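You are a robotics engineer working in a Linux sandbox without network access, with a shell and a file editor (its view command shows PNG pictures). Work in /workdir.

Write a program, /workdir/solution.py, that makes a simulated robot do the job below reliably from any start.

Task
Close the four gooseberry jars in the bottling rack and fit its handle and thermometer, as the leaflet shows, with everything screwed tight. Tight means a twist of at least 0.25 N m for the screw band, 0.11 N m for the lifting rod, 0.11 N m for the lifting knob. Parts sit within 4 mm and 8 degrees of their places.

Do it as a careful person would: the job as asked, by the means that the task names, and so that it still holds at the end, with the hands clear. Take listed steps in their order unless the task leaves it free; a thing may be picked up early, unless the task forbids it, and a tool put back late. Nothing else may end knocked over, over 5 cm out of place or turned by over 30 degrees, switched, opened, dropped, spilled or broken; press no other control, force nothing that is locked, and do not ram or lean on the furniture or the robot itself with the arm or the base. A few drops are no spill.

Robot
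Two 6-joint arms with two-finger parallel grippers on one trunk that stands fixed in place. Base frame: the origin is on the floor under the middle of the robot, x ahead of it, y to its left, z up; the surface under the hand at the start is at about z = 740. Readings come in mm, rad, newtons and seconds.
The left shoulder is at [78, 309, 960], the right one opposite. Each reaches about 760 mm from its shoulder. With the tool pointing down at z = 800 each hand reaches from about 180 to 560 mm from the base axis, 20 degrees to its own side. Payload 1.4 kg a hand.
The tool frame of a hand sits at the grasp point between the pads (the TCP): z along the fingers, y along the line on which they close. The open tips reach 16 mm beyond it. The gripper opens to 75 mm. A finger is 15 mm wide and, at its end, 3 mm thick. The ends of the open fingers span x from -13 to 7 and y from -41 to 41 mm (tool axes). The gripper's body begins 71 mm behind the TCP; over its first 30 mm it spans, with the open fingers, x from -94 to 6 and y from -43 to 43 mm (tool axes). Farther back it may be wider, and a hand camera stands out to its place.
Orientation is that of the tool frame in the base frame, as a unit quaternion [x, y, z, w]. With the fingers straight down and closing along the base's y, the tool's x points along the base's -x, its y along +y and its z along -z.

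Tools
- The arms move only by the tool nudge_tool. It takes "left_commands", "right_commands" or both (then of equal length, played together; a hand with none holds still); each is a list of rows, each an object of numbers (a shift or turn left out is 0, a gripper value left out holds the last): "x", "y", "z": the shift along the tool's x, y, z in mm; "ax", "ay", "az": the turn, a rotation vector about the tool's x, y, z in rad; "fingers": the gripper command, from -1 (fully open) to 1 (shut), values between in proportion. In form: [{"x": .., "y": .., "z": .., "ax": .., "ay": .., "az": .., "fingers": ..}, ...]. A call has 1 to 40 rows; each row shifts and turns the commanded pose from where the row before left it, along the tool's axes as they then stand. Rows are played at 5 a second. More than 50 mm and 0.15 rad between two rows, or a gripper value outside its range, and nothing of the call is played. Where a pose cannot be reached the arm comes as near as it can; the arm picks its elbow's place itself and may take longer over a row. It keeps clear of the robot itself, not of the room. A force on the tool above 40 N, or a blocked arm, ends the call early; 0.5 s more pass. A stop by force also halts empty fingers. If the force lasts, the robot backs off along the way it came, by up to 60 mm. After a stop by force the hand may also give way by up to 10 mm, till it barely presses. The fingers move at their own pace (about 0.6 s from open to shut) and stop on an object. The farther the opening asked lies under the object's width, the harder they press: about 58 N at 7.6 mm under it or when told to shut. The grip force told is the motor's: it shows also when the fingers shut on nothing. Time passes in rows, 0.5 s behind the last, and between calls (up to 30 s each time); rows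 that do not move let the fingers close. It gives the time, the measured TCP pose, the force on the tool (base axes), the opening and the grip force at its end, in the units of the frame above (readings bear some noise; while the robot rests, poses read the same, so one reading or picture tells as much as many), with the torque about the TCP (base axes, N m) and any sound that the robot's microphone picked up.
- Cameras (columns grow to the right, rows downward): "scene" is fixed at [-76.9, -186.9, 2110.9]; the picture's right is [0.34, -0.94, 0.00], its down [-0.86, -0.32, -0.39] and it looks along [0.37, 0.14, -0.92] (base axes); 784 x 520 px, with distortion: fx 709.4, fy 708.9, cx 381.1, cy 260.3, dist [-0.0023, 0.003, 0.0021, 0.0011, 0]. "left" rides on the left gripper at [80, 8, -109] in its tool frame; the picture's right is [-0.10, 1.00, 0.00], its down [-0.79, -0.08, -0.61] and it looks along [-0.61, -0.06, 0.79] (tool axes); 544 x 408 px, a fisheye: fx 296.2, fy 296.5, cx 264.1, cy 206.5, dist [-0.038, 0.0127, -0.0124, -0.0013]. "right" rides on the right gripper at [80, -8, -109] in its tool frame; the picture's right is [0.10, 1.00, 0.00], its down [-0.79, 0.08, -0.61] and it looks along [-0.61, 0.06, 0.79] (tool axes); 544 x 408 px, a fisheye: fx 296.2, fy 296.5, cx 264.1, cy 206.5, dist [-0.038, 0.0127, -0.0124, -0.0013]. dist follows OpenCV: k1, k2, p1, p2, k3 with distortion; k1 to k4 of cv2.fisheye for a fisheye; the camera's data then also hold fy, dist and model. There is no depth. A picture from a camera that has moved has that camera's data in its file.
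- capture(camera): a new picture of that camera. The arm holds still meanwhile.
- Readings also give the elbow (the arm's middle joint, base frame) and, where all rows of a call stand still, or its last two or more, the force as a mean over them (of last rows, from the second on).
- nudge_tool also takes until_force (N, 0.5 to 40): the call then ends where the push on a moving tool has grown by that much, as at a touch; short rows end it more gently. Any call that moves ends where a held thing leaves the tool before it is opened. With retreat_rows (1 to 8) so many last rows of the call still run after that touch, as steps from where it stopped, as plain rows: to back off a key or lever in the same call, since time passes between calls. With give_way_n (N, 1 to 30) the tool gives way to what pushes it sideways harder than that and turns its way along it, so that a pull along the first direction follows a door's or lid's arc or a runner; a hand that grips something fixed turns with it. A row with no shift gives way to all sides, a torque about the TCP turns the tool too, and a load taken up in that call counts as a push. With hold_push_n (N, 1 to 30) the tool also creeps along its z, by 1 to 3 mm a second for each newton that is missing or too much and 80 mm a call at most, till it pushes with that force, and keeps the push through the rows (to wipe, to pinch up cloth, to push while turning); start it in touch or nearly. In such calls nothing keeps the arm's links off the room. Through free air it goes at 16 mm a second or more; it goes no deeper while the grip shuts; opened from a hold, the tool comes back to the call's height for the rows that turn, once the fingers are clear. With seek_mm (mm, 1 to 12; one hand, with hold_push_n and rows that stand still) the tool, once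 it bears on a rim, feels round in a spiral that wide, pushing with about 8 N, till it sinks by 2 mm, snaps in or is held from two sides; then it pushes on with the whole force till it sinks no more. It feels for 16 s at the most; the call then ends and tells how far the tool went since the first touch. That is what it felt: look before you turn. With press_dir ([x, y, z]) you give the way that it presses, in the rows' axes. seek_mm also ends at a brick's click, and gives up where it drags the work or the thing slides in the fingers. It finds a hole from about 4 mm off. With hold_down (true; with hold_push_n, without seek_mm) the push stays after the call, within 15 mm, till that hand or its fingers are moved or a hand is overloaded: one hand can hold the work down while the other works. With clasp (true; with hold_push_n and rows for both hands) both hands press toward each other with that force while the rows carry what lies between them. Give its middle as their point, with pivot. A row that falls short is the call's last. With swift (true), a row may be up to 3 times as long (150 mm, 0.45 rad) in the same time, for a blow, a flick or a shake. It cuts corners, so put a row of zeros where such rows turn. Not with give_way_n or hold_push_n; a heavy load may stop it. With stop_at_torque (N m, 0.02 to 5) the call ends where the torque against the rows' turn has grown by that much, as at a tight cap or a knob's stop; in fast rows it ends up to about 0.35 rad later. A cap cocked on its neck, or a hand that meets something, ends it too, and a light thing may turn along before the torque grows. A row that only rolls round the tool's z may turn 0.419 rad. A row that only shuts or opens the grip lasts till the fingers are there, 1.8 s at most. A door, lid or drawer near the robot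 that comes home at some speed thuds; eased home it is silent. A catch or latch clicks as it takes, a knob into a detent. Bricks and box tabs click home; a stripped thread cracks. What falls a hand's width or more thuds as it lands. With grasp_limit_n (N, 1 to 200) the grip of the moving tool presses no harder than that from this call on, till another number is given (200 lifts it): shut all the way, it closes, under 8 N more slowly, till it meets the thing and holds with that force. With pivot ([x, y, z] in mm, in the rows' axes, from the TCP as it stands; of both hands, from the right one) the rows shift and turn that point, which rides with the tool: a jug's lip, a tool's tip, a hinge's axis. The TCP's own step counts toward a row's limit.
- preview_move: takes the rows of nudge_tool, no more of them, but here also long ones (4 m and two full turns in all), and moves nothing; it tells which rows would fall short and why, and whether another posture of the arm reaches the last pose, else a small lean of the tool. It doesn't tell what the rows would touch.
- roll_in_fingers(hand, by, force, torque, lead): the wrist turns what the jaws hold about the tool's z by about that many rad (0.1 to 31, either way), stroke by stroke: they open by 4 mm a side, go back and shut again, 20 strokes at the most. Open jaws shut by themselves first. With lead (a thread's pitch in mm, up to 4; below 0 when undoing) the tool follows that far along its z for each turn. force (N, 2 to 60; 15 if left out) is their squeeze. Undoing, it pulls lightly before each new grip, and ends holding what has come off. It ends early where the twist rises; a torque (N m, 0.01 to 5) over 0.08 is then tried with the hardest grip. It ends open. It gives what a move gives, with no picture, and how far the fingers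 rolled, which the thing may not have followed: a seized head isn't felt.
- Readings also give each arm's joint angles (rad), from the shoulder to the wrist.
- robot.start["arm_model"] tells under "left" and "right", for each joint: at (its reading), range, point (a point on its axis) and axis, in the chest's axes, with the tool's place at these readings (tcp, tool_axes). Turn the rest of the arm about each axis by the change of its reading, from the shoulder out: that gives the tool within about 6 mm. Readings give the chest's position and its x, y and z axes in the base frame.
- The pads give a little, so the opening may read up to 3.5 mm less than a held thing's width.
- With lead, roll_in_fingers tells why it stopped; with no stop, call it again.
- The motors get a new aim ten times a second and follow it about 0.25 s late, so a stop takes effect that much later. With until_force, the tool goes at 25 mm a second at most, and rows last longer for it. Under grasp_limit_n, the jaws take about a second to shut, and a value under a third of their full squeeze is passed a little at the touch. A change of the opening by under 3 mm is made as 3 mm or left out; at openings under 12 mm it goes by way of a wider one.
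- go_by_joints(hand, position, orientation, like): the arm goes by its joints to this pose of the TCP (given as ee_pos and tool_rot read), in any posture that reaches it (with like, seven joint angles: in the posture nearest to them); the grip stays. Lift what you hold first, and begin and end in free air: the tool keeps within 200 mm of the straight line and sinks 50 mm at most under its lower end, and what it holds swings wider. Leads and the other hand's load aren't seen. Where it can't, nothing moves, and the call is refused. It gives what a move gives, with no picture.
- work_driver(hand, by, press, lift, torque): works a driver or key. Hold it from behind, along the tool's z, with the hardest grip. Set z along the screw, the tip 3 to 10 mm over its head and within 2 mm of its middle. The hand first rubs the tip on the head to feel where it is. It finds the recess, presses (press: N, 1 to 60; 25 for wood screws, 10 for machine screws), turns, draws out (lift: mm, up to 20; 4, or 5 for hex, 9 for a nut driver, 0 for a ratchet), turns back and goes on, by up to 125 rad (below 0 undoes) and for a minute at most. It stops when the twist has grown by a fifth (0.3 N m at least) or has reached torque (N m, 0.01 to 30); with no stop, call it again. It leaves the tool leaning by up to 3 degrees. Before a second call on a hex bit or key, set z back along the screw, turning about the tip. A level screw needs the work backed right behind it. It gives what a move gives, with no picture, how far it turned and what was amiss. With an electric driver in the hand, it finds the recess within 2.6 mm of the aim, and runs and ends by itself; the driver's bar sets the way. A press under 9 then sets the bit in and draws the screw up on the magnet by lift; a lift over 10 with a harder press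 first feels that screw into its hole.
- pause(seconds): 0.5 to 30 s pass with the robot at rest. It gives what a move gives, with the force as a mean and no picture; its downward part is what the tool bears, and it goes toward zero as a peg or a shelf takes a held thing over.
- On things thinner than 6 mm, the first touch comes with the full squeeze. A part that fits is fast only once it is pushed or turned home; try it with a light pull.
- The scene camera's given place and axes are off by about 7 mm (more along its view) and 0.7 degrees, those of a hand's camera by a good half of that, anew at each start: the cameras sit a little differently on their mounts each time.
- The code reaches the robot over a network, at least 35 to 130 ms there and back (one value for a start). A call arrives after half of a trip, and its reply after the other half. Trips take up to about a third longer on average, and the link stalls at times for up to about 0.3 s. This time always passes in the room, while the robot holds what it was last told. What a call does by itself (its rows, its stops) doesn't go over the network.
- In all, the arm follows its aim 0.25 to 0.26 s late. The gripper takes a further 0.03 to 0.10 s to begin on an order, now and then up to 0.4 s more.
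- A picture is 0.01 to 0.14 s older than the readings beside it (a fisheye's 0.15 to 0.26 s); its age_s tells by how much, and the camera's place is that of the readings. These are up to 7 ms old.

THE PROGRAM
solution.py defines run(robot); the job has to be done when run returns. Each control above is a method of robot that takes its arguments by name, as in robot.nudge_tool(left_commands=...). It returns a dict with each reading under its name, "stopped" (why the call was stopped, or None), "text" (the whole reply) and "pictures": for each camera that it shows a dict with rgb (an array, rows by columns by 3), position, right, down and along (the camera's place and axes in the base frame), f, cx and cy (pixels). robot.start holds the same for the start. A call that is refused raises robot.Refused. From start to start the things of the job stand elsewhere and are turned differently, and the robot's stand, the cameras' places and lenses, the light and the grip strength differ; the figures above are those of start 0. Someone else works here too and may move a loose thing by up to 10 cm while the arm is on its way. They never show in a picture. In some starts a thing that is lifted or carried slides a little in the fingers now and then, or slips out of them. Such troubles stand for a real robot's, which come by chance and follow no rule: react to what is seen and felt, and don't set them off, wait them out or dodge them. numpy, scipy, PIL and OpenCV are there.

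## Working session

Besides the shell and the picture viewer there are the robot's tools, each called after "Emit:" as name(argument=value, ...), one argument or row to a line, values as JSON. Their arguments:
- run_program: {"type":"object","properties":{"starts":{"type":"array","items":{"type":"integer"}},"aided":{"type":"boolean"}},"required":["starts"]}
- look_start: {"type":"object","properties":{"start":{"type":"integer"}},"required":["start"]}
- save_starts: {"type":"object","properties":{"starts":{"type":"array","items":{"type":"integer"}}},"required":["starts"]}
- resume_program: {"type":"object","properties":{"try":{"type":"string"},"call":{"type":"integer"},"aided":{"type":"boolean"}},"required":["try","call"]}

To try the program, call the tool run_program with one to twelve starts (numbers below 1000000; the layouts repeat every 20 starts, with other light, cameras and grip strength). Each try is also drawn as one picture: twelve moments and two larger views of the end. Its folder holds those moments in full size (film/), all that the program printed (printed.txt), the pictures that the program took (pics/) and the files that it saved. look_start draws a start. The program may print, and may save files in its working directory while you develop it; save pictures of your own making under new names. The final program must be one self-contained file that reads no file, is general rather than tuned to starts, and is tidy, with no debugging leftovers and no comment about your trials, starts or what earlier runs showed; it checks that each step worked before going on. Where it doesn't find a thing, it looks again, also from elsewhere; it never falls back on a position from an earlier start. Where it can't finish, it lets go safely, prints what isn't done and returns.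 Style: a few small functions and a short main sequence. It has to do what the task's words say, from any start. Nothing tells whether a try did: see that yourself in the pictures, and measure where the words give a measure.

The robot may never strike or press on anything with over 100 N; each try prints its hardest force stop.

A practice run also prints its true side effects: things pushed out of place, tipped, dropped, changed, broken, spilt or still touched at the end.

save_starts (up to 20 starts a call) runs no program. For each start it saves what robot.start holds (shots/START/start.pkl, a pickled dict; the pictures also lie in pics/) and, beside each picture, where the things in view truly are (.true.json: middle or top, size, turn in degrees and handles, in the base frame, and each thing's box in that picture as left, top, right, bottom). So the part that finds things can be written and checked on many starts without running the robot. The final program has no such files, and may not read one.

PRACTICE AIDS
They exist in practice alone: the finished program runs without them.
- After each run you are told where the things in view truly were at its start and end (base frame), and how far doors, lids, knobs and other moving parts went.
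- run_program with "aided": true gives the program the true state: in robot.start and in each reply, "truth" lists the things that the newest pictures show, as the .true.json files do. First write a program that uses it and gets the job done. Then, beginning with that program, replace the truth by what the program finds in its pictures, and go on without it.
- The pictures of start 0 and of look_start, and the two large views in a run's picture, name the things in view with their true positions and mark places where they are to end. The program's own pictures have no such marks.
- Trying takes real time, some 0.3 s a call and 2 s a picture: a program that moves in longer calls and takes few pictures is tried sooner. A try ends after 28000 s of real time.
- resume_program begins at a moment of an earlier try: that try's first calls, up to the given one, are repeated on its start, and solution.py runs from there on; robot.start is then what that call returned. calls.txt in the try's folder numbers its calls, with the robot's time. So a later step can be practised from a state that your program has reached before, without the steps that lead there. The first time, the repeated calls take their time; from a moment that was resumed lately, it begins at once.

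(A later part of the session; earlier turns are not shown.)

```bash
cd /workdir && cat src/j_job.py
```

```text
# ---------------------------------------------------------------- the job

def search_again(scene):
    """Look over the whole table for the parts that are unaccounted for."""
    views = [view for arm in scene.arms for view in survey(scene, arm)]
    scene.loose = [thing for thing in scene.loose if likeness(nearest_views(views, thing.place, 4), thing.kind, thing.pose) > 0.03]
    take_stock(scene, views)


def easiest(scene, seat):
    """The loose part that is best brought to a seat; one that lies in the rack or on its side comes first, while there is room."""
    if sum(thing.kind is seat.kind for thing in scene.things) < seat.kind.count:
        search_again(scene)
    things = [thing for thing in scene.loose if thing.kind is seat.kind]
    if not things:
        scene.ruled_out.clear()
        raise Trouble(f"no {seat.kind.name} is to be seen")
    fallen = [thing for thing in things if in_rack(scene.rack, thing.place)]
    return min(fallen or things, key=lambda thing: next_leg(scene, thing, seat).cost - TIGHT * (lean(thing.pose) > 45))


def free_hands(scene):
    """Put down what a hand still holds; what has slipped out lies somewhere under the hand."""
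    for arm in [arm for arm in scene.arms if arm.load]:
        arm.wait(1.5)
        arm.clamped, kind = arm.width, arm.load.kind
        if arm.width > 2.5:
            ends = [end for end, _ in rest_poses(kind, free_spots(scene, arm.load)[:6])]
            shape, spins = arm.shape(), frame(axes=np.array([spin(yaw) for yaw in arm.hold.yaws]))
            put_down(scene, arm, min(ends, key=lambda end: strain(arm, end @ spins @ inverse(arm.held), shape, [], 25).min()))
        else:
            pose = arm.pose @ arm.held
            arm.load.pose, arm.load = resting(kind, pose[:3, :3], carry(pose, kind.middle * UP), BOARD), None


def install(scene, seats):
    """Fetch a part, fit it in one of the open seats and screw it tight; what goes wrong is tried again."""
    thing, troubled = None, False
    for _ in range(20):
        try:
            if troubled:
                free_hands(scene)
                if thing and in_rack(scene.rack, thing.place):
                    find_rack(scene, scene.nearer_arm(thing.place))
            thing, troubled = thing or easiest(scene, seats[0]), False
            seat = bring(scene, thing, seats)
            if seat:
                if seat.fitting.twist:
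                    tighten(scene, thing, seat)
                elif thing.kind is RING:
                    centre_ring(scene, thing)
                scene.loose.remove(thing)
                scene.fixed.append(Thing(thing.kind, seat.home))
                seats.remove(seat)
                return
        except Trouble as trouble:
            print(f"Trying again: {trouble}.")
            troubled = True
            if isinstance(trouble, Misfit):
                thing.misfit = True
            if thing and not in_rack(scene.rack, thing.place) and all(arm.load is not thing for arm in scene.arms):
                thing.troubles += 1
            if isinstance(trouble, Missing) or thing and thing.troubles > 4:
                scene.loose.remove(thing)
                scene.ruled_out.append(thing)
                thing = None
    raise Trouble(f"a {seats[0].kind.name} could not be fitted")


def clear_away(scene):
    """Leave the hands empty and out of the way."""
    try:
        free_hands(scene)
        scene.park()
    except Trouble as trouble:
        print(f"The hands are not clear: {trouble}.")


def run(robot):
    scene = Scene(robot)
    try:
        get_bearings(scene)
        for kind in KINDS:
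            seats = [Seat(kind, base) for base in scene.fixed if base.kind is FITTINGS[kind].base]
            while seats:
                install(scene, seats)
        print("All done.")
    except (Trouble, robot.Refused) as trouble:
        lacking = {kind.name: kind.count - sum(thing.kind is kind for thing in scene.fixed) for kind in KINDS}
        print(f"Not finished: {trouble}. Still to be fitted:", ", ".join(f"{n} x {name}" for name, n in lacking.items() if n))
    clear_away(scene)
```

```bash
cd /workdir && cat src/i_work.py
```

```text
# ---------------------------------------------------------------- handling the parts

class Fitting:
    """How a part goes on its base: the height of its foot when let go, how far it sinks in on the way there,
    how much farther it is screwed, by about what angle, and the twist at which the screwing ends."""

    def __init__(self, base, height, depth, thread=0, angle=0, twist=0):
        self.base, self.height, self.depth, self.thread, self.angle, self.twist = base, height, depth, thread, angle, twist


FITTINGS = {JAR: Fitting(POCKET, 8, 20), RING: Fitting(JAR, 70, 3), LID: Fitting(RING, -5, 8),
            BAND: Fitting(RING, -6, 12, 6, 555, 0.35), THERMOMETER: Fitting(TUBE, 8, 42),
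            ROD: Fitting(STUD, 27, 6, 7.5, 2150, 0.2), KNOB: Fitting(ROD, 116.5, 4.5, 7.5, 2150, 0.2)}
TRIES = [(0, 0), (1.5, 0), (-1.5, 0), (3, 0), (-3, 0), (0, 1.5), (0, -1.5), (1.8, 1.8), (-1.8, -1.8), (1.8, -1.8), (-1.8, 1.8),
         (4.5, 0), (-4.5, 0), (0, 3), (0, -3)]
ASIDE = (0, 4)


class Misfit(Trouble):
    """A part seems to be in its seat, but has to be put in anew."""


class Seat:
    """The place where a part belongs, the correction to it as the hand's camera saw it, and how far the part has been screwed."""

    def __init__(self, kind, base):
        self.kind, self.base, self.fitting = kind, base, FITTINGS[kind]
        self.shift, self.turned = np.zeros(3), 0

    @property
    def home(self):
        return self.base.pose @ frame((self.fitting.height - self.fitting.thread) * UP)

    @property
    def pose(self):
        return shifted(self.home, self.shift + self.fitting.thread * UP)

    def has(self, thing):
        miss = thing.place - Thing(self.kind, self.home).place
        near = np.hypot(*miss[:2]) < (5 if self.kind is RING else 9) and -5 < miss[2] < 4.5 + self.fitting.thread
        return near and lean(thing.pose) < 8 and not thing.misfit


def hover(thing, hold):
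    """How far over a grasp the fingertips are clear of the part."""
    return max(thing.top - carry(thing.pose, hold.height * UP)[2] + 15, 25)


def approach(arm, goal):
    """Bring the open fingers down round a part; where they meet something just short of it, they do not lean on that."""
    sag = arm.sag
    arm.glide(over(goal, 19), step=12)
    arm.lower(over(goal, [12, 5.5, 0]))
    arm.settle(goal, 1.2, 3)
    if np.linalg.norm(gap(arm.pose, goal)[:3]) > 2.5 and np.linalg.norm(arm.force) > 10:
        arm.sag = sag
        arm.follow([arm.pose], rest=1)


def reach_for(scene, arm, thing, hold, grasp, views):
    """Go over a part, make sure that it is still there, and lower the fingers round it."""
    scene.park(but=arm)
    travel(scene, arm, over(thing.pose @ grasp, hover(thing, hold)), width=hold.opening, rest=1)
    views = [view for view in views if view.chain is arm.chain] + [arm.look()]
    spread = STANDING if lean(thing.pose) < 0.1 else [2] * 6
    if refine(views, thing, spread) < 0.1:
        thing.pose = best_shift(views + views[-1:], thing.kind, thing.pose, SHIFTS)[1]
        refine(views + views[-1:], thing, spread)
    if refine(views[-1:], thing, [0.7, 0.7, 0.4, 0.01, 0.01, 0.01]) < 0.01:
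        raise Trouble(f"the {thing.kind.name} is no longer under the hand")
    goal = thing.pose @ grasp
    approach(arm, over(goal, 3) if hold is WALL else goal)
    if hold is WALL:
        arm.glide(over(goal, -2), step=4)


def take(scene, leg, thing, views):
    arm, hold = leg.arm, leg.hold
    arm.tried.append(thing.pose @ leg.grasp)
    reach_for(scene, arm, thing, hold, leg.grasp, views)
    arm.grip(0, grasp_limit_n=hold.force)
    held = centred(inverse(arm.pose) @ thing.pose, hold)
    if hold in SCOOPS:
        arm.glide(shifted(arm.pose, 14 * UP), step=4, rest=2)
    if abs(arm.width - hold.width) > 2.5:
        let_go(arm, hold)
        raise Trouble(f"the fingers did not get the {thing.kind.name}")
    arm.load, arm.hold, arm.held, arm.clamped, arm.unsure = thing, hold, held, arm.width, True
    thing.doubts = thing.troubles = 0
    check_load(arm, 0)
    arm.glide(over(arm.pose, 40 if thing.kind is THERMOMETER else 14), step=8)
    arm.glide(reachable(arm, shifted(arm.pose, 12 * UP)), rest=1)
    arm.check_grip()
    arm.tried.pop()


def let_go(arm, hold):
    """Open the fingers and draw them up clear of the part."""
    arm.follow([arm.pose], width=hold.release, rest=2, grasp_limit_n=200)
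    arm.load = None
    arm.glide(over(arm.pose, 12), step=8)
    arm.glide(reachable(arm, over(arm.pose, 35), min(arm.angles[2] + 0.05, BENT)), step=15, width=OPEN if hold is WALL else None, rest=1)


def carry_over(scene, arm, end, height, rise):
    """Bring the held part to that height over a pose; returns how it is to be turned there, and a view from there."""
    spins = frame(axes=np.array([spin(yaw) for yaw in arm.hold.yaws]))
    goals = end @ spins @ inverse(arm.held)
    things = scene.around(Thing(arm.load.kind, end), arm.load)
    costs = [strain(arm, goals, hand_shape(arm.hold.opening), things, height) for height in (rise, 0)]
    costs = np.minimum(costs[0], costs[1] + TIGHT / 2)
    if costs.min() == np.inf:
        raise Trouble(f"the {arm.load.kind.name} cannot be put down as it is held")
    travel(scene, arm, shifted(goals[costs.argmin()], height * UP), rest=1)
    return spins[costs.argmin()], check_load(arm)


def press(arm, goal, height):
    """Lower the hand softly toward a height over a goal; returns the height that it has got to."""
    arm.glide(shifted(goal, height * UP), step=4, rest=1)
    return arm.pose[2, 3] - goal[2, 3]


def aims(arm, goal, rim, offsets):
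    """Goals a little to the side of one; for each in turn the part is lifted and brought to just over the rim."""
    for count, offset in enumerate(offsets):
        aim = shifted(goal, spin(heading(goal)) @ [*offset, 0])
        arm.glide(shifted(aim, (rim + (11 if count else 17)) * UP), step=12, rest=1)
        arm.lower(shifted(aim, np.outer(rim + np.array([4] if count else [10, 4]), UP)))
        yield aim
        arm.glide(shifted(arm.pose, (aim[2, 3] + rim + 5 - arm.pose[2, 3]) * UP), step=8)
        arm.check_grip()
    raise Blocked(f"the {arm.load.kind.name} does not go in")


def push_home(arm, goal, depth):
    """Lower a part into its seat; where it stops on the rim, try a little to the side."""
    entered = max(depth - 4, 0.75 * depth)
    for count, aim in enumerate(aims(arm, goal, depth, TRIES)):
        height = press(arm, aim, max(depth - 8, -3))
        if height < entered:
            height = press(arm, aim, -3)
        if 2 < height < entered:
            height = press(arm, aim, -7)
        if height < (2.6 + 0.3 * count if arm.load.kind is BAND else depth / 2):
            return


def touch(arm, goal, start):
    """Lower the hand in small steps till it stops sinking; returns its height over a goal."""
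    height = np.inf
    for aim in np.arange(start, -12, -2.5):
        last, height = height, press(arm, goal, aim)
        if height > max(last - 1, aim + 4):
            break
    return height


def wiggle(arm, goal, height):
    """Press toward a height while the hand circles a little; returns the height that it has got to."""
    arm.follow(shifted(goal, np.vstack([2.5 * compass(8), 3.5 * compass(8), 0 * UP]) + height * UP), rest=1)
    return arm.pose[2, 3] - goal[2, 3]


def feel_home(arm, goal, depth):
    """Set a part on a stud: it is on where it stops by about a depth lower than on the stud's top, which is felt first."""
    top = -np.inf
    for aim in aims(arm, goal, depth + 2, [ASIDE, *TRIES, ASIDE, (0, 0)]):
        height = touch(arm, aim, depth + 3)
        top = max(top, height)
        if height < top - 1.2:
            height = press(arm, aim, top - depth - 8)
        if top - depth + 0.5 < height < top - 1.2:
            height = wiggle(arm, aim, top - depth - 4)
        if height < max(top - depth - 4.5, -9.5):
            arm.glide(shifted(arm.pose, 25 * UP), step=8)
            raise Blocked(f"the {arm.load.kind.name} has gone down beside the stud")
        if height < top - depth + 1:
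            return


def put_in(scene, arm, seat):
    thing, depth = arm.load, seat.fitting.depth
    height = max(depth + 32, max(other.top for other in scene.fixed if other.kind in (POCKET, JAR, LID)) + 12 - seat.pose[2, 3])
    turned, view = carry_over(scene, arm, seat.pose, height, depth + 8)
    if rack_moved(scene, view):
        find_rack(scene, arm)
        turned, view = carry_over(scene, arm, seat.pose, height, depth + 8)
    aim_at(scene, view, seat)
    goal = seat.pose @ turned @ inverse(arm.held)
    if thing.kind is RING:
        goal = shifted(goal, -0.7 * goal[:3, 1])  # the side away from the fingers has to drop past the lip by itself
        arm.glide(shifted(goal, 20 * UP), step=12, rest=1)
        arm.lower(shifted(goal, np.outer([13, 7], UP)))
        press(arm, goal, 0)
    else:
        (feel_home if thing.kind in (ROD, KNOB) else push_home)(arm, goal, depth)
    arm.check_grip()
    thing.pose, thing.misfit, seat.turned = seat.pose, False, 0
    let_go(arm, arm.hold)


def put_down(scene, arm, end):
    """Lower the held part till it rests on the table or on a board, and let go."""
    thing = arm.load
    goal = end @ carry_over(scene, arm, end, 30, 25)[0] @ inverse(arm.held)
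    scene.blocked.append(end[:3, 3])
    arm.lower(shifted(goal, np.outer([18, 7], UP)))
    scene.blocked.pop()
    for height in (-5, -10, -15):
        if press(arm, goal, height) > height + 3:
            break
    thing.pose = arm.pose @ arm.held
    let_go(arm, arm.hold)


def widest_stroke(scene, thing, hold, pose):
    """An arm and its tool poses for a long, easy, clockwise turn about a part."""
    best = (np.inf,)
    for arm in scene.arms:
        costs = worst = strains(scene, arm, hold, pose, thing, 12)
        for count in range(2, 26):
            worst = np.maximum(worst, np.roll(costs, count - 1, 1))
            pitch, first = np.unravel_index(worst.argmin(), worst.shape)
            if worst.min() + 40 / count < best[0]:
                best = worst.min() + 40 / count, arm, pose @ hold.grasps[pitch, first - np.arange(count)]
    if best[0] == np.inf:
        raise Trouble(f"no hand can turn the {thing.kind.name}")
    return best[1:]


def reach_round(scene, thing, hold, pose):
    """Lower the open fingers of either hand round a seated part that is to end at a pose; returns the arm and its stroke."""
    arm, poses = widest_stroke(scene, thing, hold, pose)
    scene.park(but=arm)
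    travel(scene, arm, over(poses[0], hover(thing, hold) + (thing.pose - pose)[2, 3]), width=hold.opening, rest=1)
    check_seated(arm, thing)
    approach(arm, poses[0])
    return arm, poses


def centre_ring(scene, thing):
    """Close the fingers lightly round the jar's neck from two sides: that pushes the ring over the lip."""
    arm, poses = reach_round(scene, thing, NECK, thing.pose)
    arm.grip(0, grasp_limit_n=NECK.force)
    arm.follow([arm.pose], width=NECK.opening, rest=1)
    arm.follow(poses[1:13], rest=1)
    arm.settle(poses[:13][-1], 1.5, 2)
    arm.grip(0)
    width = arm.width
    let_go(arm, NECK)
    if abs(width - NECK.width) > 2.5:
        raise Misfit("the ring does not go over the lip")
    check_seated(arm, thing, 0.36)


def stroke(arm, poses, hold, twist):
    """Grip, turn till the twist has grown by that much, and go back open; returns the angle turned and whether it has."""
    arm.settle(poses[0], 1.5, 2)
    arm.grip(0, grasp_limit_n=200)
    if abs(arm.width - hold.width) > 3.5:
        let_go(arm, hold)
        raise Trouble("the part to be screwed is not between the fingers")
    stopped = not arm.follow(shifted(poses[1:], (arm.pose[2, 3] - poses[0, 2, 3] - 2) * UP), stop_at_torque=twist)
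    reached = np.argmin([np.linalg.norm(gap(arm.pose, pose)[3:]) for pose in poses])
    arm.follow([arm.pose], width=hold.opening - 4, rest=1)
    arm.follow(poses[reached::-1])
    return reached * hold.yaws[1], stopped


def tighten(scene, thing, seat):
    """Screw a part down till strokes in a row end at its twist: two, or where that comes early, more and a look at it."""
    hold, fitting = HOLDS[thing.kind][0], seat.fitting
    end = shifted(seat.home, seat.shift)
    arm, poses = reach_round(scene, thing, hold, end)
    stops, early = 0, True
    while stops < (4 if early else 2) and (stops or seat.turned < fitting.angle + 900):
        angle, stopped = stroke(arm, poses, hold, fitting.twist)
        seat.turned += angle + 5 * (angle > 25)
        stops, early = stops + 1 if stopped and angle < 25 else int(stopped), seat.turned < 0.8 * fitting.angle
    thing.pose = end
    let_go(arm, hold)
    if not stops:
        raise Misfit(f"the {thing.kind.name} does not get tight")
    if early:
        check_seated(arm, thing)


def next_leg(scene, thing, seat):
    """The leg to a part's seat; where there is none, or where a ring is still on its puck, one to a place on the table."""
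    onward = fitter(scene, thing, seat)
    leg, holds = onward(thing.pose), HOLDS[thing.kind]
    if thing.kind is RING and thing.pose[2, 3] > BOARD + 6 and not in_rack(scene.rack, thing.place):
        leg.cost, holds = np.inf, SCOOPS if lean(thing.pose) < 12 else holds
    elif thing.kind is RING:
        holds = [WALL]
    return leg if leg.cost < TIGHT else cheapest([leg] + relay_legs(scene, thing, holds, onward))


def bring(scene, thing, seats):
    """Take a part one step nearer to the first of some seats; once it is in any of them, returns that one."""
    seat = seats[0]
    leg = next_leg(scene, thing, seat)
    views = inspect(scene, leg.arm if leg.cost < np.inf else scene.nearer_arm(thing.place), thing)
    for other in seats:
        if other.has(thing):
            thing.pose = other.pose
            return other
    leg = next_leg(scene, thing, seat)
    if leg.cost == np.inf:
        raise Trouble(f"no hand can take the {thing.kind.name}")
    take(scene, leg, thing, views)
    if not in_rack(scene.rack, leg.end[:3, 3]):
        put_down(scene, leg.arm, leg.end)
        return None
    try:
        put_in(scene, leg.arm, seat)
    except Blocked:
        leg.arm.unsure = True
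        put_in(scene, leg.arm, seat)
    if thing.kind in (JAR, LID, THERMOMETER):
        check_seated(leg.arm, thing)
    return seat
```

```bash
cd /workdir && cat src/a_geo.py src/b_arm.py
```

```text
import copy
import functools
import itertools

import cv2
import numpy as np
from scipy.ndimage import maximum_filter
from scipy.optimize import least_squares
from scipy.spatial.transform import Rotation

TABLE = 740.0
BOARD = TABLE + 10
PUCK_TOP = BOARD + 12
UP = np.array([0.0, 0.0, 1.0])


class Trouble(Exception):
    """A step did not work."""


class Blocked(Trouble):
    """The hand, or what it holds, did not get down to where it should."""


# ---------------------------------------------------------------- geometry

def unit(v):
    return v / (np.linalg.norm(v, axis=-1, keepdims=True) + 1e-12)


def turn(vector):
    """Rotation matrix of a rotation vector."""
    return cv2.Rodrigues(np.asarray(vector, float))[0]


def turn_of(matrix):
    """Rotation vector of a rotation matrix."""
    return Rotation.from_matrix(matrix[:3, :3]).as_rotvec()


def frame(place=(0, 0, 0), axes=np.eye(3)):
    """One pose or many, from places and axes."""
    pose = np.zeros(np.broadcast_shapes(np.shape(place)[:-1], np.shape(axes)[:-2]) + (4, 4))
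    pose[..., :3, :3], pose[..., :3, 3], pose[..., 3, 3] = axes, place, 1
    return pose


def spin(degrees):
    return turn([0, 0, np.radians(degrees)])


def carry(pose, points):
    return np.asarray(points, float) @ pose[:3, :3].T + pose[:3, 3]


def inverse(pose):
    return frame(-pose[:3, :3].T @ pose[:3, 3], pose[:3, :3].T)


def shifted(pose, by):
    return frame(pose[..., :3, 3] + by, pose[..., :3, :3])


def nudged(pose, step):
    """The pose shifted by step[:3] and turned about itself by step[3:], in base axes."""
    return frame(pose[:3, 3] + step[:3], turn(step[3:]) @ pose[:3, :3])


def gap(a, b):
    """The step that takes pose a to pose b."""
    return np.r_[b[:3, 3] - a[:3, 3], turn_of(b[:3, :3] @ a[:3, :3].T)]


def squared(axes):
    u, _, vt = np.linalg.svd(np.asarray(axes, float))
    return u @ vt


def heading(pose):
    return np.degrees(np.arctan2(pose[1, 0], pose[0, 0]))


def lean(pose):
    return np.degrees(np.arccos(np.clip(pose[2, 2], -1, 1)))


def wrapped(degrees, period=360):
    return (degrees + period / 2) % period - period / 2


def pointing(yaw, pitch=0.0):
    """Tool axes: fingers down, tipped forward by pitch, the whole turned by yaw (degrees)."""
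    return spin(yaw) @ turn([0, -np.radians(pitch), 0]) @ np.diag([-1.0, 1.0, -1.0])


def over(pose, height):
    """A tool pose drawn back upward, in the plane between its fingers, by one height or by many."""
    return shifted(pose, np.multiply.outer(height, unit(UP - pose[2, 1] * pose[:3, 1])))


def compass(count, offset=0.0):
    """Level unit vectors all round."""
    angles = np.radians(offset) + np.arange(count) * 2 * np.pi / count
    return np.c_[np.cos(angles), np.sin(angles), np.zeros(count)]


# ---------------------------------------------------------------- arms

JOINTS = [0, 1, 3, 4, 5, 6]
PLAY = np.radians([0.14, 0.02, 0.02, 0.02, 0.05, 0.02])
DRAG = np.array([1.5, 4, 2, 1.5, 1.5, 1.5]) * 1e-3
STILL = np.array([1.2, 1.5, 2.5, 4, 4, 4]) * 1e-3
ROW_KEYS = ("x", "y", "z", "ax", "ay", "az")
OPEN = 75.0
STRAIGHT, BENT = 0.48, 0.87  # the elbow's limit, and the angle under which the hand swings on after a move

# A chain's errors: joint offsets, the camera's seat, the joints' give under weight, a shift of the whole.
ERROR_MEAN = np.r_[np.radians([0, -1.35, 0, 0, 0, 0]), np.zeros(6), np.radians([0.08, 0.09, 0.52, 0.62]), np.zeros(3)]
ERROR_SPREAD = np.r_[np.radians([0.6, 0.6, 0.6, 3, 2, 2.7]), [0.3] * 3, np.radians([0.22] * 3),
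                     np.radians([0.02, 0.03, 0.06, 0.08]), [6.0] * 3]
TIPS = np.array([3.0, 0, 10])


def turns(axis, angles):
    """Rotation matrices about one axis."""
    cross = np.cross(np.eye(3), axis)
    angles = np.asarray(angles)[..., None, None]
    return np.eye(3) + np.sin(angles) * cross + (1 - np.cos(angles)) * (cross @ cross)


def angle_about(axis, a, b):
    return np.arctan2(np.cross(a, b) @ axis, (a * b).sum(-1) - (a @ axis) * (b @ axis))


def apply(matrices, vectors):
    return (matrices @ vectors[..., None])[..., 0]


class Chain:
    """An arm's kinematics, as read and as they truly are."""

    def __init__(self, start, side):
        model, chest = start["arm_model"][side], np.array(start["chest position"])
        self.rest = np.array(model["at"])[JOINTS]
        self.low, self.high = np.array(model["range"])[JOINTS].T
        self.low[2] = STRAIGHT
        self.points = np.array(model["point"])[JOINTS] + chest
        self.axes = unit(np.array(model["axis"])[JOINTS])
        self.tool = frame(model["tcp"] + chest, squared(np.transpose(model["tool_axes"])))
        self.seat = self.mount = inverse(self.tool) @ camera_pose(start["pictures"][side])
        self.wrist = self.points[4] + self.axes[4] * ((self.points[5] - self.points[4]) @ self.axes[4])
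        self.errors = ERROR_MEAN.copy()

    def links(self, angles):
        """Tool poses, and each joint's place and axis, for one or many postures."""
        axes, origin = np.eye(3), np.zeros(3)
        places, lines = [], []
        for j, (point, axis) in enumerate(zip(self.points, self.axes)):
            place = origin + axes @ point
            axes = axes @ turns(axis, angles[..., j] - self.rest[j])
            origin = place - axes @ point
            places.append(origin + axes @ point)
            lines.append(axes @ axis)
        return frame(origin, axes) @ self.tool, np.stack(places, -2), np.stack(lines, -2)

    def solve(self, poses):
        """Joint angles for one or many tool poses, and how far they keep from their ends (below 0: out of reach)."""
        moved = poses @ inverse(self.tool)
        base, shoulder, elbow, hinge = self.points[:4]
        first, side, fifth, sixth = self.axes[[0, 1, 4, 5]]
        wrist = apply(moved[..., :3, :3], self.wrist) + moved[..., :3, 3]
        swing = angle_about(first, self.wrist - base, wrist - base)
        back = turns(first, -swing)
        wrist, axes = apply(back, wrist - base) + base, back @ moved[..., :3, :3]
        sway = np.arcsin(np.clip((axes @ sixth) @ side, -1, 1)) - np.arcsin(sixth @ side)
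        sway = sway * np.sign(np.cross(fifth, sixth) @ side)
        pitch = angle_about(side, turns(fifth, sway) @ sixth, axes @ sixth)
        roll = angle_about(sixth, fifth, (turns(fifth, -sway) @ turns(side, -pitch) @ axes) @ fifth)
        span = wrist - turns(side, pitch) @ (self.wrist - hinge) - shoulder
        upper, fore = elbow - shoulder, hinge - elbow
        cosine = ((span * span).sum(-1) - upper @ upper - fore @ fore) / (2 * np.sqrt((upper @ upper) * (fore @ fore)))
        bend = np.arccos(np.clip(cosine, -1, 1)) - angle_about(side, upper, fore)
        lift = angle_about(side, upper + turns(side, bend) @ fore, span)
        angles = self.rest + np.stack([swing, lift, bend, pitch - lift - bend, sway, roll], -1)
        angles = wrapped(angles - (self.low + self.high) / 2, 2 * np.pi) + (self.low + self.high) / 2
        return angles, np.minimum(angles - self.low, self.high - angles).min(-1)

    def twist(self, angles, errors):
        """How far the joints truly stand from their readings."""
        tool, places, lines = self.links(angles)
        centres = np.concatenate([(places[..., 1:3, :] + places[..., 2:4, :]) / 2, places[..., 4:, :],
                                  (tool @ [-40, 0, -110, 1])[..., None, :3]], -2)
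        weights = np.array([15, 14, 4.5, 4, 8]) * 1e-3
        twist = np.zeros(angles.shape) + errors[:6]
        for j in range(1, 5):
            lever = weights[j - 1:] @ (centres[..., j - 1:, :] - places[..., j:j + 1, :])
            twist[..., j] += errors[11 + j] * (np.cross(UP, lever) * lines[..., j, :]).sum(-1)
        return twist

    def shift(self, errors):
        """The readings are about right where the hand works, whatever the joints' offsets."""
        return errors[16:] + self.tool[:3, 3] - self.links(self.rest + self.twist(self.rest, errors))[0][:3, 3]

    def true_tool(self, angles, errors=None):
        errors = self.errors if errors is None else errors
        return shifted(self.links(angles + self.twist(angles, errors))[0], self.shift(errors))

    def true_mount(self, errors=None):
        return nudged(frame(TIPS), (self.errors if errors is None else errors)[6:12]) @ shifted(self.seat, -TIPS)

    def readings_for(self, poses):
        """The joint readings at which the tool truly has these poses, and the room left to the joints' ends."""
        angles = self.solve(shifted(poses, -self.shift(self.errors)))[0]
        angles = angles - self.twist(angles, self.errors)
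        reached = np.abs(self.true_tool(angles) - poses)[..., :3, 3].max(-1) < 1
        return angles, np.where(reached, self.solve(self.links(angles)[0])[1], -1)


def line(start, end, step=30.0, swing=6.0):
    """Poses along a straight move, at most step mm and swing degrees apart."""
    whole = gap(start, end)
    count = int(max(np.linalg.norm(whole[:3]) / step, np.degrees(np.linalg.norm(whole[3:])) / swing)) + 1
    return np.array([nudged(start, whole * (i + 1) / count) for i in range(count)])


def grip_command(width):
    return float(np.clip(1 - 2 * width / OPEN, -1, 1))


class Arm:
    """One arm, moved and read in true poses. Its aim leads the joints by their sag and their drag."""

    def __init__(self, robot, side):
        self.robot, self.side, self.chain = robot, side, Chain(robot.start, side)
        self.angles, self.slack, self.sag, self.way = self.chain.rest, np.zeros(6), np.zeros(6), np.zeros(6)
        self.outward, self.tried = np.sign(self.chain.points[0, 1]), []
        self.load = self.hold = self.held = self.clamped = self.unsure = None
        self.note(robot.start)
        self.aim = self.read

    def note(self, reply):
        self.reply = reply
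        self.width, self.force, self.torque, self.squeeze = (
            np.array(reply[f"{self.side}_{k}"]) for k in ("gripper_width", "contact_force", "ft_torque", "grasp_force"))
        self.note_pose(frame(reply[self.side + "_ee_pos"], Rotation.from_quat(reply[self.side + "_tool_rot"]).as_matrix()))

    def note_pose(self, read):
        self.read = read
        self.pass_by(self.chain.solve(read)[0])

    def pass_by(self, angles):
        """Follow the play in the gears as the motors go to new angles."""
        self.slack = np.clip(self.slack - (angles - self.angles), -PLAY, PLAY)
        self.angles = angles

    @property
    def pose(self):
        return self.chain.true_tool(self.angles + self.slack)

    def check_grip(self):
        if abs(self.width - self.clamped) > 3:
            raise Trouble(f"the {self.load.kind.name} has slipped")

    def send(self, rows, **options):
        """Play rows; where the robot has moved the aim itself, take the aim anew from the readings."""
        self.note(self.robot.nudge_tool(**{self.side + "_commands": rows}, **options))
        halted = bool(self.reply["stopped"]) or "out of reach" in self.reply["text"]
        if halted or {"hold_push_n", "give_way_n"} & set(options):
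            self.aim = self.read
        return not halted

    def rows_to(self, goals):
        rows = []
        for goal in goals:
            for pose in line(self.aim, goal, 49, 8.4):
                step = inverse(self.aim) @ pose
                rows.append(dict(zip(ROW_KEYS, np.r_[step[:3, 3], turn_of(step)].tolist())))
                self.aim = pose
        return rows

    def follow_angles(self, postures, width=None, rest=0, **options):
        """Go through postures, a row each; False if the robot stopped short."""
        aims = []
        for last, posture in zip([self.angles + self.slack, *postures], postures):
            self.way = np.where(np.abs(posture - last) > STILL, np.sign(posture - last), self.way)
            aims.append(posture + self.sag + self.way * (DRAG + PLAY))
        elbows = np.minimum(np.vstack([self.angles, postures])[-8:, 2], BENT)
        rest += int(min(35 * np.ptp(elbows), 10)) if rest else 0
        rows = self.rows_to(self.chain.links(np.array(aims))[0]) + [{"x": 0.0} for _ in range(rest)]
        if width is not None:
            rows[0]["fingers"] = grip_command(width)
        for angles in postures[:-1] if np.abs(postures[-1] - self.angles).max() > 0.1 else ():
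            self.pass_by(angles)
        return all(self.send(rows[i:i + 40], **options) for i in range(0, len(rows), 40))

    def postures(self, poses):
        angles, room = self.chain.readings_for(np.asarray(poses))
        if room.min() < -0.02:
            raise Trouble(f"the {self.side} hand cannot reach {np.round(poses[-1][:3, 3])}")
        return angles

    def follow(self, poses, **options):
        return self.follow_angles(self.postures(poses), **options)

    def glide(self, pose, step=30.0, **options):
        """Move in a straight line."""
        return self.follow(line(self.pose, pose, step), **options)

    def swing_path(self, start, end):
        """Postures from one to another, easing in and out."""
        poses = self.chain.links(np.linspace(start, end, 5))[0]
        steps = np.array([gap(a, b) for a, b in zip(poses, poses[1:])])
        count = int(max(np.linalg.norm(steps[:, :3], axis=1).sum() / 36, np.linalg.norm(steps[:, 3:], axis=1).sum() / 0.115)) + 2
        pace = np.minimum(np.minimum(np.arange(count) + 0.6, count - 0.4 - np.arange(count)), 1.5)
        return start + np.cumsum(pace)[:, None] / pace.sum() * (end - start)

    def swing(self, pose, **options):
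        """Move by the joints."""
        return self.follow_angles(self.swing_path(self.angles, self.postures([pose])[0]), **options)

    def trim(self):
        """In free air: learn the sag from how far the joints trail their aim."""
        trail = self.chain.solve(self.aim)[0] - self.angles - self.slack - self.way * (DRAG + PLAY)
        self.sag = np.clip((self.sag + trail) / 2, -0.06, 0.06)

    def settle(self, pose, within=0.7, tries=5):
        """Correct the aim till the hand rests at a pose in free air; small errors of the wrist are left to the big joints."""
        for _ in range(tries):
            miss = gap(self.pose, pose)
            if np.linalg.norm(miss[:3]) < within and np.linalg.norm(miss[3:]) < 0.015:
                break
            self.trim()
            now = self.angles + self.slack
            tool, places, lines = self.chain.links(now)
            sweep = np.cross(lines, tool[:3, 3] - places).T
            move = self.postures([pose])[0] - now
            spared = np.where(np.abs(move[3:]) < 0.006, move[3:], 0)
            self.follow_angles([now + move + np.r_[np.linalg.solve(sweep[:, :3], sweep[:, 3:] @ spared), -spared]], rest=1)

    def lower(self, poses):
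        """Go through poses in free air and correct the aim at each: joints that are on the move follow best."""
        for pose in poses:
            for _ in range(2):
                self.trim()
                self.glide(pose, step=7, rest=1)
                if self.pose[2, 3] < pose[2, 3] + 7:
                    break
            else:
                self.glide(over(self.pose, 25), step=10, rest=1)
                raise Blocked(f"the {self.side} hand has met something on its way down")
        self.trim()

    def shape(self, width=OPEN):
        """Points over the hand and what it holds."""
        return np.vstack([hand_shape(self.width), carry(self.held, self.load.kind.hull)]) if self.load else hand_shape(width)

    def grip(self, width, **options):
        """Set the fingers and wait for them."""
        self.send([{"fingers": grip_command(width)}, {"x": 0.0}], **options)

    def wait(self, seconds):
        self.note(self.robot.pause(seconds=seconds))

    def look(self):
        picture = self.robot.capture(camera=self.side)["pictures"][self.side]
        self.note_pose(camera_pose(picture) @ inverse(self.chain.mount))
        view = View(picture, self.chain, self.angles + self.slack)
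        hide_hand(view, self.width)
        return view
```

```bash
cd /workdir && cat src/g_plan.py src/h_look.py
```

```text
# ---------------------------------------------------------------- grasps and free ways

PAD = (1, 0, 11)
TIGHT = 30


class Hold:
    """A way to grip a part: the point of its axis at a height comes to lie at a point of the tool (pad).

    The fingers open to release when they let go; with a roll (degrees) one of them is lower than the other."""

    def __init__(self, height, width, force, opening, pitches=range(-20, 61, 5), pad=PAD, yaws=np.arange(0, 360, 7.5),
                 release=None, roll=0):
        self.height, self.width, self.force, self.opening, self.pad = height, width, force, opening, np.array(pad, float)
        self.yaws, self.release = np.array(yaws), release or opening
        axes = np.array([[pointing(yaw, pitch) for yaw in self.yaws] for pitch in pitches]) @ turn([np.radians(roll), 0, 0])
        self.grasps = frame(height * UP - axes @ self.pad, axes)


# A ring is pinched by its wall. Its puck fills its hole, so there one fingertip goes under the overhang and lifts it.
WALL = Hold(0.5, 5.4, 10, 22, pad=(1.5, -19.3, 15), release=11)
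SCOOPS = [Hold(0, 5.2, 10, 22, (-10, -5, 0, 5, 10), (1, -side * 11.3, 24), release=16, roll=side * 35) for side in (-1, 1)]
NECK = Hold(-8, 43.3, 10, 64)
HOLDS = {  # the first one serves to fit the part
    JAR: [Hold(33, 51.7, 30, 72, yaws=range(0, 360, 60)), Hold(60, 43.2, 200, 57, [*range(-70, 61, 10), 65]),
          Hold(24, 51.7, 200, 68, range(-130, 131, 10), yaws=range(0, 360, 60)),
          Hold(18, 59.5, 200, 72, range(-130, 131, 10), yaws=range(30, 360, 60))],
    RING: [WALL, *SCOOPS],
    LID: [Hold(18.5, 23.5, 20, 37)],
    BAND: [Hold(15, 51, 25, 70)],
    THERMOMETER: [Hold(131, 16.5, 30, 34), Hold(85, 12.6, 30, 30, range(-90, 91, 10))],
    ROD: [Hold(96, 19.5, 200, 38), Hold(60, 11.6, 30, 30, range(-90, 91, 10))],
    KNOB: [Hold(21, 36.7, 200, 56), Hold(7, 20.7, 30, 38, range(100, 261, 5))]}


def off_body(points):
    """How far points are from the trunk and from the shoulders' columns."""
    x, y, z = np.moveaxis(points, -1, 0)
    return np.minimum(np.maximum(x - 170, z - 844), np.hypot(np.hypot(x - 60, np.abs(y) - 300), np.maximum(z - 912, 0)) - 95)


def clearance(poses, shape, things):
    """How far a shape (points in the tool's frame) keeps from things, boards and robot in each pose, up to 40 mm."""
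    points = hand_points(poses, shape)
    gaps = np.minimum(points[..., 2] - np.where(shape[:, 2] > -5, TABLE - 6, BOARD), np.minimum(off_body(points), 40))
    for thing in things:
        hull = carry(thing.pose, thing.kind.hull)
        near = ((points > hull.min(0) - 40) & (points < hull.max(0) + 40)).all(-1)
        gaps[near] = np.minimum(gaps[near], thing.covers(points[near]) - 6 * thing.kind.slender)
    return (gaps - 3 * (shape[:, 2] < -30)).min(-1)


def strain(arm, poses, shape, things, rise=0, spare=12):
    """How awkward tool poses are: near the joints' ends, near things, or leaning; over TIGHT they may touch, at inf they will not do."""
    angles, room = arm.chain.readings_for(poses)
    room = np.minimum(room, arm.chain.readings_for(shifted(poses, rise * UP))[1] + 0.02) if rise else room
    room = np.minimum(room, np.minimum((poses[..., 0, 3] - 205) / 100, 1.3 - arm.outward * angles[..., 0]))
    clear = np.full(room.shape, -9.0)
    clear[room > 0.03] = clearance(poses[room > 0.03], shape, things)
    cost = (6 * np.maximum(0.4 - room, 0) + 3 * np.maximum(1 - clear / spare, 0) ** 2 + 2 * np.arccos(-poses[..., 2, 2].clip(-1, 1)) ** 2
            + 0.3 * angles[..., 5] ** 2 + 0.5 * (angles[..., 4] - np.pi / 2) ** 2)
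    return np.where(clear > spare / 6 - 6, cost + TIGHT * (clear < spare / 6) * (1 + spare / 30 - clear / 5), np.inf)


def reachable(arm, pose, elbow=0):
    """The pose, drawn in toward the shoulder as far as it has to be, or till the elbow is bent that much."""
    poses = shifted(pose, np.arange(0, 240, 3)[:, None] * unit((arm.chain.points[0] - pose[:3, 3]) * [1, 1, 0]))
    angles, room = arm.chain.readings_for(poses)
    return poses[np.argmax((room > 0.03) & (angles[:, 2] > elbow))]


def ascent(arm, posture, level):
    """Postures that lead from one up to a level, or as far as the arm gets."""
    start = arm.chain.true_tool(posture)
    poses = [reachable(arm, pose, min(posture[2] - 0.05, BENT)) for pose in line(start, over(start, level - start[2, 3]), 22)
             if pose[2, 3] > start[2, 3] + 5]
    angles, room = arm.chain.readings_for(np.array([start, *poses]))
    return np.vstack([posture, angles[1:][np.minimum.accumulate(room[1:] > 0)]])


def ways(arm, goal):
    """Lists of postures that lead to a goal: the direct one, then ever higher ones."""
    end = arm.postures([goal])[0]
    yield arm.swing_path(arm.angles, end)
    for level in np.arange(min(arm.pose[2, 3], goal[2, 3]) + 25, TABLE + 330, 25):
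        rise, fall = ascent(arm, arm.angles, level), ascent(arm, end, level)[::-1]
        yield np.vstack([rise[1:], arm.swing_path(rise[-1], fall[0]), fall[1:]])


def travel(scene, arm, goal, width=None, **options):
    """Take the hand and what it holds to a pose, by the lowest way that keeps clear."""
    shape = np.vstack([hand_shape(arm.width), arm.shape(width or OPEN)])
    things = [thing for thing in scene.things if thing is not arm.load]
    best = None
    for path in ways(arm, reachable(arm, goal)):
        steps = np.vstack([arm.angles, path])
        poses = arm.chain.true_tool(np.vstack([steps, (steps[1:] + steps[:-1]) / 2]))
        clear = clearance(poses, shape, things)
        needs = [clear[end] - 2 + 0.1 * np.linalg.norm(poses[:, :3, 3] - poses[end, :3, 3], axis=1) for end in (0, len(path))]
        lack = (np.minimum(np.minimum(*needs), 22) - clear).max()
        best = min(best or (np.inf,), (lack, path), key=lambda way: way[0])
        if lack < 0:
            break
    arm.sag = arm.sag.clip(-0.03, 0.03)
    if not arm.follow_angles(best[1], width=width, **options):
        raise Trouble(f"the {arm.side} hand was stopped on its way")


class Leg:
    """An arm's best way to take a part from one pose to another in a hold."""

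    def __init__(self, arm, hold, end, takes, puts):
        self.arm, self.hold, self.end = arm, hold, end
        costs = takes.min(1) + puts.min(1)
        self.cost, self.grasp = costs.min(), hold.grasps[costs.argmin(), takes[costs.argmin()].argmin()]


def cheapest(legs):
    return min(legs, key=lambda leg: leg.cost)


def strains(scene, arm, hold, pose, thing, rise):
    """The strain of each of a hold's grasps, with the part at a pose.

    Those that have failed there count more, and so do those on the low side of a ring that is askew."""
    poses = pose @ hold.grasps
    costs = strain(arm, poses, hand_shape(hold.opening), scene.around(Thing(thing.kind, pose), thing), rise)
    if hold is WALL and lean(pose) > 3:
        costs = costs + 3 * (1 - poses[..., 2, 1] / np.sin(np.radians(lean(pose))))
    for failed in arm.tried:
        costs = costs + 2 * np.exp(-((poses - failed)[..., :3, :] ** 2 * [2, 2, 2, 0.002]).sum((-1, -2)))
    return costs


def fitter(scene, thing, seat):
    """A function that gives the best leg from any pose of a part to its seat."""
    hold, rise = HOLDS[thing.kind][0], seat.fitting.depth + 6
    puts = {arm: strains(scene, arm, hold, seat.pose, thing, rise) for arm in scene.arms}
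    return lambda pose: cheapest(Leg(arm, hold, seat.pose, strains(scene, arm, hold, pose, thing, 0.7 * rise), puts[arm]) for arm in puts)


def free_spots(scene, thing):
    """Some plain places with room for a part, well apart from each other, those nearest to it first."""
    flats, plain = ([spot for spot in some if all(np.hypot(*(spot - other)[:2]) > 45 for other in scene.blocked)]
                    for some in (scene.flats, scene.spots))
    plain, spots = np.array(thing.kind.slender and flats or plain or scene.spots), []
    room = np.min([other.covers(plain + 10 * UP) for other in scene.things if other is not thing], 0)
    for spot in sorted(plain[room >= min(60, np.median(room))], key=lambda spot: np.linalg.norm(spot - thing.place)):
        if all(np.linalg.norm(spot - other) > 70 for other in spots):
            spots.append(spot)
    return spots


def rest_poses(kind, spots):
    """Pairs of poses for a part at some spots, were they on a board: as it is let go, and as it settles."""
    return [[resting(kind, axes, spot + axes @ UP * (kind.middle - kind.length / 2), BOARD) for axes in pair]
            for spot in spots for leans in kind.rests.items() for pair in zip(*(attitudes(lean, 8) for lean in leans))]


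def relay_legs(scene, thing, holds, onward):
    """First legs to places on the table; those cost less from which the part can be taken on to its seat."""
    takes = {(arm, hold): strains(scene, arm, hold, thing.pose, thing, 15) for arm in scene.arms for hold in holds}
    legs = []
    for end, settled in rest_poses(thing.kind, free_spots(scene, thing)[:10]):
        firsts = [Leg(arm, hold, end, costs, strains(scene, arm, hold, end, thing, 25)) for (arm, hold), costs in takes.items()
                  if costs.min() < np.inf]
        if firsts and cheapest(firsts).cost < np.inf:
            legs.append(cheapest(firsts))
            wobbly = thing.kind.slender and lean(end) < 45
            legs[-1].cost += min(onward(settled).cost, 2 * TIGHT) + np.linalg.norm(end[:3, 3] - thing.place) / 300 + 20 * wobbly
    return legs


# ---------------------------------------------------------------- keeping track of things

class Missing(Trouble):
    """A part is not where it was thought to be."""


class Scene:
    """The arms, the rack, the loose parts, the things that stay where they are, and free spots on the table:
    those that look plain, and those known to be flat because a part stood level there."""

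    def __init__(self, robot):
        self.arms = [Arm(robot, side) for side in ("left", "right")]
        self.rack = self.spots = self.flats = None
        self.loose, self.fixed, self.ruled_out, self.blocked = [], [], [], []

    @property
    def things(self):
        return self.loose + self.fixed

    def under(self, thing):
        """The fixed things on a part's axis."""
        return [other for other in self.fixed if np.hypot(*(other.place - thing.place)[:2]) < 9]

    def around(self, thing, *spared):
        return [other for other in self.things if other not in (*self.under(thing), thing, *spared)]

    def nearer_arm(self, place):
        return min(self.arms, key=lambda arm: np.linalg.norm(place - arm.chain.points[0]))

    def note_stand(self, thing):
        """Keep track of the puck or the holder that a part is on."""
        stand, level = STANDS.get(thing.kind, (None, 0))
        if lean(thing.pose) < 3 and abs(thing.pose[2, 3] - level) < 3:
            others = [other for other in self.fixed if other.kind is not stand or np.hypot(*(other.place - thing.place)[:2]) > 35]
            self.fixed = others + [Thing(stand, thing.pose)]

    def outline(self, eye):
        jars = [thing.place for thing in self.fixed if thing.kind is JAR]
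        return rack_outline(eye, [np.argmin(np.linalg.norm(carry(self.rack, POCKETS) - jar, axis=1)) for jar in jars])

    def park(self, but=None):
        for arm in self.arms:
            pose = frame([230, arm.outward * 480, TABLE + 230], pointing(arm.outward * 20))
            if arm is not but and np.linalg.norm(gap(arm.pose, pose)) > 40:
                travel(self, arm, pose)


def survey(scene, arm):
    """Views of the arm's half of the table, from above all that stands on it."""
    side, views = arm.outward, []
    scene.park(but=arm)
    for reach, pitch, angle in [(375, 5, a) for a in (40, 13, -13, -40)] + [(260, -10, a) for a in (-48, -15, 20, 55)]:
        place = arm.chain.points[0] + spin(side * angle) @ [reach, 0, 0]
        poses = frame([*place[:2], TABLE + 235], np.array([pointing(0.8 * side * angle, pitch + more) for more in range(0, 21, 4)]))
        travel(scene, arm, poses[np.argmax(arm.chain.readings_for(poses)[1] > 0.03)], width=OPEN, rest=1)
        views.append(arm.look())
    return views


def take_stock(scene, views):
    """Add the parts that are unaccounted for to the scene."""
    wanted = {kind: kind.count - sum(thing.kind is kind for thing in scene.things) for kind in KINDS}
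    for thing in find_things(views, scene.rack, wanted, scene.things, scene.ruled_out):
        scene.loose.append(thing)
        scene.note_stand(thing)
    scene.spots = plain_spots(views)


def get_bearings(scene):
    """Calibrate both arms on the rack and find all the parts."""
    views, sightings = [], {}
    for arm in scene.arms:
        seen = survey(scene, arm)
        scene.rack = learn_arm(arm, seen, sightings)
        views += seen
    for view in views:
        view.place()
    scene.fixed = [Thing(kind, scene.rack @ frame(place))
                   for kind, place in [(POCKET, pocket) for pocket in POCKETS] + [(TUBE, SLEEVE), (STUD, 0 * UP)]]
    scene.fixed.append(find_leaflet(views))
    take_stock(scene, views)
    scene.flats = [thing.pose[:3, 3] for thing in scene.loose if thing.kind in (JAR, LID) and lean(thing.pose) < 0.1]


def stations(scene, arm, place, distances=(185, 220, 270)):
    """Two poses from which the camera has a free view of a place, from near by and from different sides."""
    axes = np.array([pointing(bearing(arm, place) + yaw, pitch) for yaw in range(-60, 61, 15) for pitch in range(-10, 51, 10)])
    poses = np.concatenate([aimed(arm, place, axes, distance) for distance in distances])
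    sights = (poses @ arm.chain.mount)[:, :3, 3] - place
    things = [thing for thing in scene.things if thing is not arm.load]
    costs = strain(arm, poses, arm.shape(), things, spare=40) + np.linalg.norm(sights, axis=1) / 40
    if costs.min() == np.inf:
        raise Trouble(f"the {arm.side} camera cannot be brought to look at {np.round(place)}")
    for thing in things:
        if np.hypot(*(thing.place - place)[:2]) > 20:
            costs += np.maximum(22 - thing.covers(place + sights[:, None] * np.linspace(0.2, 1, 12)[:, None]).min(1), 0) / 5
    apart = np.linalg.norm(unit(sights)[:, None] - unit(sights), axis=2)
    pair = np.unravel_index(np.argmin(costs[:, None] + costs + 12 * np.maximum(0.55 - apart, 0)), apart.shape)
    return sorted(poses[list(pair)], key=lambda pose: np.linalg.norm(gap(arm.pose, pose) * [1, 1, 1, 150, 150, 150]))


def look_closely(scene, arm, place, *distances):
    views = []
    scene.park(but=arm)
    for pose in stations(scene, arm, place, *distances):
        travel(scene, arm, pose, width=None if arm.load else OPEN, rest=1)
        views.append(check_load(arm) if arm.load else arm.look())
    return views


def find_rack(scene, arm):
    """Look for the rack; where it has been moved, move all that is in it along."""
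    found = []
    for view in look_closely(scene, arm, scene.rack[:3, 3], (300, 350, 400)):
        for guess in (scene.rack, frame(rack_guess(view)[1][:3, 3], scene.rack[:3, :3])):
            fit = spot_rack(view, guess, 30, range(-30, 31, 6), outline=scene.outline)
            place = view.ground(view.pixels(fit.pose[:3, 3]), TABLE)
            if fit.share > 0.55 and fit.count > 30:
                found.append((fit.count * unit(view.eye - place)[2], frame(place, spin(heading(fit.pose)))))
    if not found:
        raise Trouble("the rack is not to be seen")
    if all(np.linalg.norm(gap(scene.rack, pose) * [1, 1, 1, 90, 90, 90]) > 5 for _, pose in found):
        move = best_of(found)[1] @ inverse(scene.rack)
        for thing in scene.things:
            if in_rack(scene.rack, thing.place) and thing is not arm.load:
                thing.pose = move @ thing.pose
        scene.rack = move @ scene.rack


def turn_to_flats(views, pose):
    """A jar's pose, turned about its axis to where its six sides show."""
    poses = [pose @ frame(axes=spin(yaw)) for yaw in range(-30, 30, 3)]
    return poses[np.argmax([np.max(slide(views, FLATS, pose)) for pose in poses])]


def refine(views, thing, spread):
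    """Fit a part's pose to views; returns how well the last of them shows it."""
    thing.pose = fit_pose(views, thing.pose, thing.kind.outline, spread, (5, 4, 3, 2, 2), thing.kind.middle * UP).pose
    return likeness(views[-1:], thing.kind, thing.pose)


def least_score(scene, views, thing):
    """How plainly a part has to show; an empty stand is a little like the knob."""
    stands = STANDS.values() if thing.kind is KNOB else []
    rivals = [0.88 * best_match(views, stand, [frame([*thing.place[:2], level])])[0] for stand, level in stands]
    return max([0.235 if thing.kind is JAR or in_rack(scene.rack, thing.place) else 0.19] + rivals)


def inspect(scene, arm, thing):
    """Look at a loose part from near by and measure its pose; returns the views."""
    views = look_closely(scene, arm, thing.place)
    poses = [thing.pose] + starts(thing.kind, thing.place, thing.pose[2, 3] if in_rack(scene.rack, thing.place) else TABLE + 8)
    if thing.kind.slender and lean(thing.pose) > 35:
        poses += [thing.pose @ frame(length * UP, turn([np.pi, 0, 0])) for length in thing.kind.length + np.array([-15, 15])]
    score, pose = best_match(views, thing.kind, poses)
    if score < least_score(scene, views, Thing(thing.kind, pose)):
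        raise Missing(f"the {thing.kind.name} is not where it was")
    thing.pose = turn_to_flats(views, pose) if thing.kind is JAR and lean(pose) < 45 else pose
    scene.note_stand(thing)
    return views


def centred(held, hold):
    """A part's pose in the tool's frame after the fingers have closed on it."""
    grasp = inverse(min(hold.grasps.reshape(-1, 4, 4), key=lambda grasp: -np.trace(held[:3, :3] @ grasp[:3, :3])))
    tilt = np.arctan2(np.cross(grasp[:3, 2], held[:3, 2])[1], grasp[:3, 2] @ held[:3, 2])
    point = carry(held, hold.height * UP) * [1, 0, 1] + hold.pad * [0, 1, 0]
    return frame(point, turn([0, tilt, 0]) @ grasp[:3, :3]) @ frame(-hold.height * UP)


def seen_in_hand(arm, view, sinking):
    """The held part's pose in the tool's frame: it may have sunk or swung in the fingers, and a ring swings about its wall."""
    own, kind = copy.copy(view), arm.load.kind
    own.pose = arm.chain.true_mount()
    if arm.hold is WALL:
        fits = [fit_pose([own], shifted(arm.held, [x, 0, 0]), kind.outline, [2, 0.7, 1.2, 4, 4, 0.4]) for x in range(-6, 7, 2)]
        return max(fits, key=lambda fit: fit.count).pose
    depths = np.arange(sinking + 1)
    shifts = -np.outer(depths, arm.pose[2, :3] * [1, 0, 1])
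    pad = frame(carry(arm.held, arm.hold.height * UP))
    swings = np.arange(-8, 9, 2) if kind is ROD and arm.unsure else np.zeros(1)
    poses = [pad @ frame(axes=turn([0, np.radians(swing), 0])) @ inverse(pad) @ arm.held for swing in swings]
    scores = np.array([slide([own], kind, pose, shifts) for pose in poses]) - 0.004 * (depths + np.abs(swings)[:, None])
    start = shifted(poses[scores.max(1).argmax()], shifts[scores.max(0).argmax()])
    return fit_pose([own], start, kind.outline, [0.6, 0.3, 0.6, 0.4, 0.8, 0.4], (4, 3, 2, 2), arm.hold.height * UP).pose


def check_load(arm, sinking=12):
    """Feel whether the part is still in the fingers and see how far it has slid; returns the view, with the part masked."""
    thing, view = arm.load, arm.look()
    arm.check_grip()
    if thing.kind is not JAR:
        arm.held = seen_in_hand(arm, view, sinking)
    thing.pose, arm.unsure = arm.pose @ arm.held, False
    hide(view, carry(thing.pose, thing.kind.hull), 2)
    return view


def rack_moved(scene, view):
    """Whether a view shows that the rack is not where it is thought to be."""
    fit = fit_pose([view], scene.rack, scene.outline, [2, 2, 0.7, 0.1, 0.1, 0.5], (5, 4, 3, 2, 2))
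    return fit.share < 0.45 and fit.count > 25 * fit.share


def refit(views, thing, spread, reach=7):
    """The best fit of an upright part that may be some millimetres to a side."""
    guesses = thing.pose, best_shift(views, thing.kind, thing.pose, table_grid(1, 0, (0, 0), (reach, reach)).reshape(-1, 3))[1]
    fits = [fit_pose(views, pose, thing.kind.outline, spread, (5, 4, 3, 2, 2), thing.kind.middle * UP) for pose in guesses]
    return max(fits, key=lambda fit: fit.count)


def aim_at(scene, view, seat):
    """Correct a seat's pose by a view: the thing that the part goes on shows its direction best, and the rack its distance."""
    base, pivot = seat.base, carry(inverse(scene.rack), seat.home[:3, 3])
    fit = fit_pose([view], scene.rack, scene.outline, [3, 3, 2, 0.3, 0.3, 0.3], (6, 5, 4, 3, 2, 2), pivot)
    seat.shift = (carry(fit.pose, pivot) - seat.home[:3, 3]) * (fit.share > 0.4)
    if base.kind in KINDS:
        doubt = 1 if base.kind is JAR else 2  # glass shows only faintly
        fit = refit([view], Thing(base.kind, shifted(base.pose, seat.shift)), [doubt] * 3 + [0.1] * 3, 7 * (doubt - 1))
        step, sight = (fit.pose - base.pose)[:3, 3] - seat.shift, unit(view.eye - seat.home[:3, 3])
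        seat.shift += (step - sight * (step @ sight)) * (fit.share > 0.25)


def check_seated(arm, thing, least=0.24):
    """Look whether a part is where it was put; once more if it seems not, as the hand may still have been swaying.

    Less is asked of a part that was doubted before and then proved to be there."""
    for _ in range(2):
        views = [arm.look()]
        if plainness(views, thing.kind, refit(views, thing, [1.5, 1.5, 0.7, 1, 1, 1]).pose) > least * 0.85 ** thing.doubts:
            return
        arm.wait(1.5)
    thing.doubts += 1
    raise Trouble(f"the {thing.kind.name} does not seem to sit right")
```

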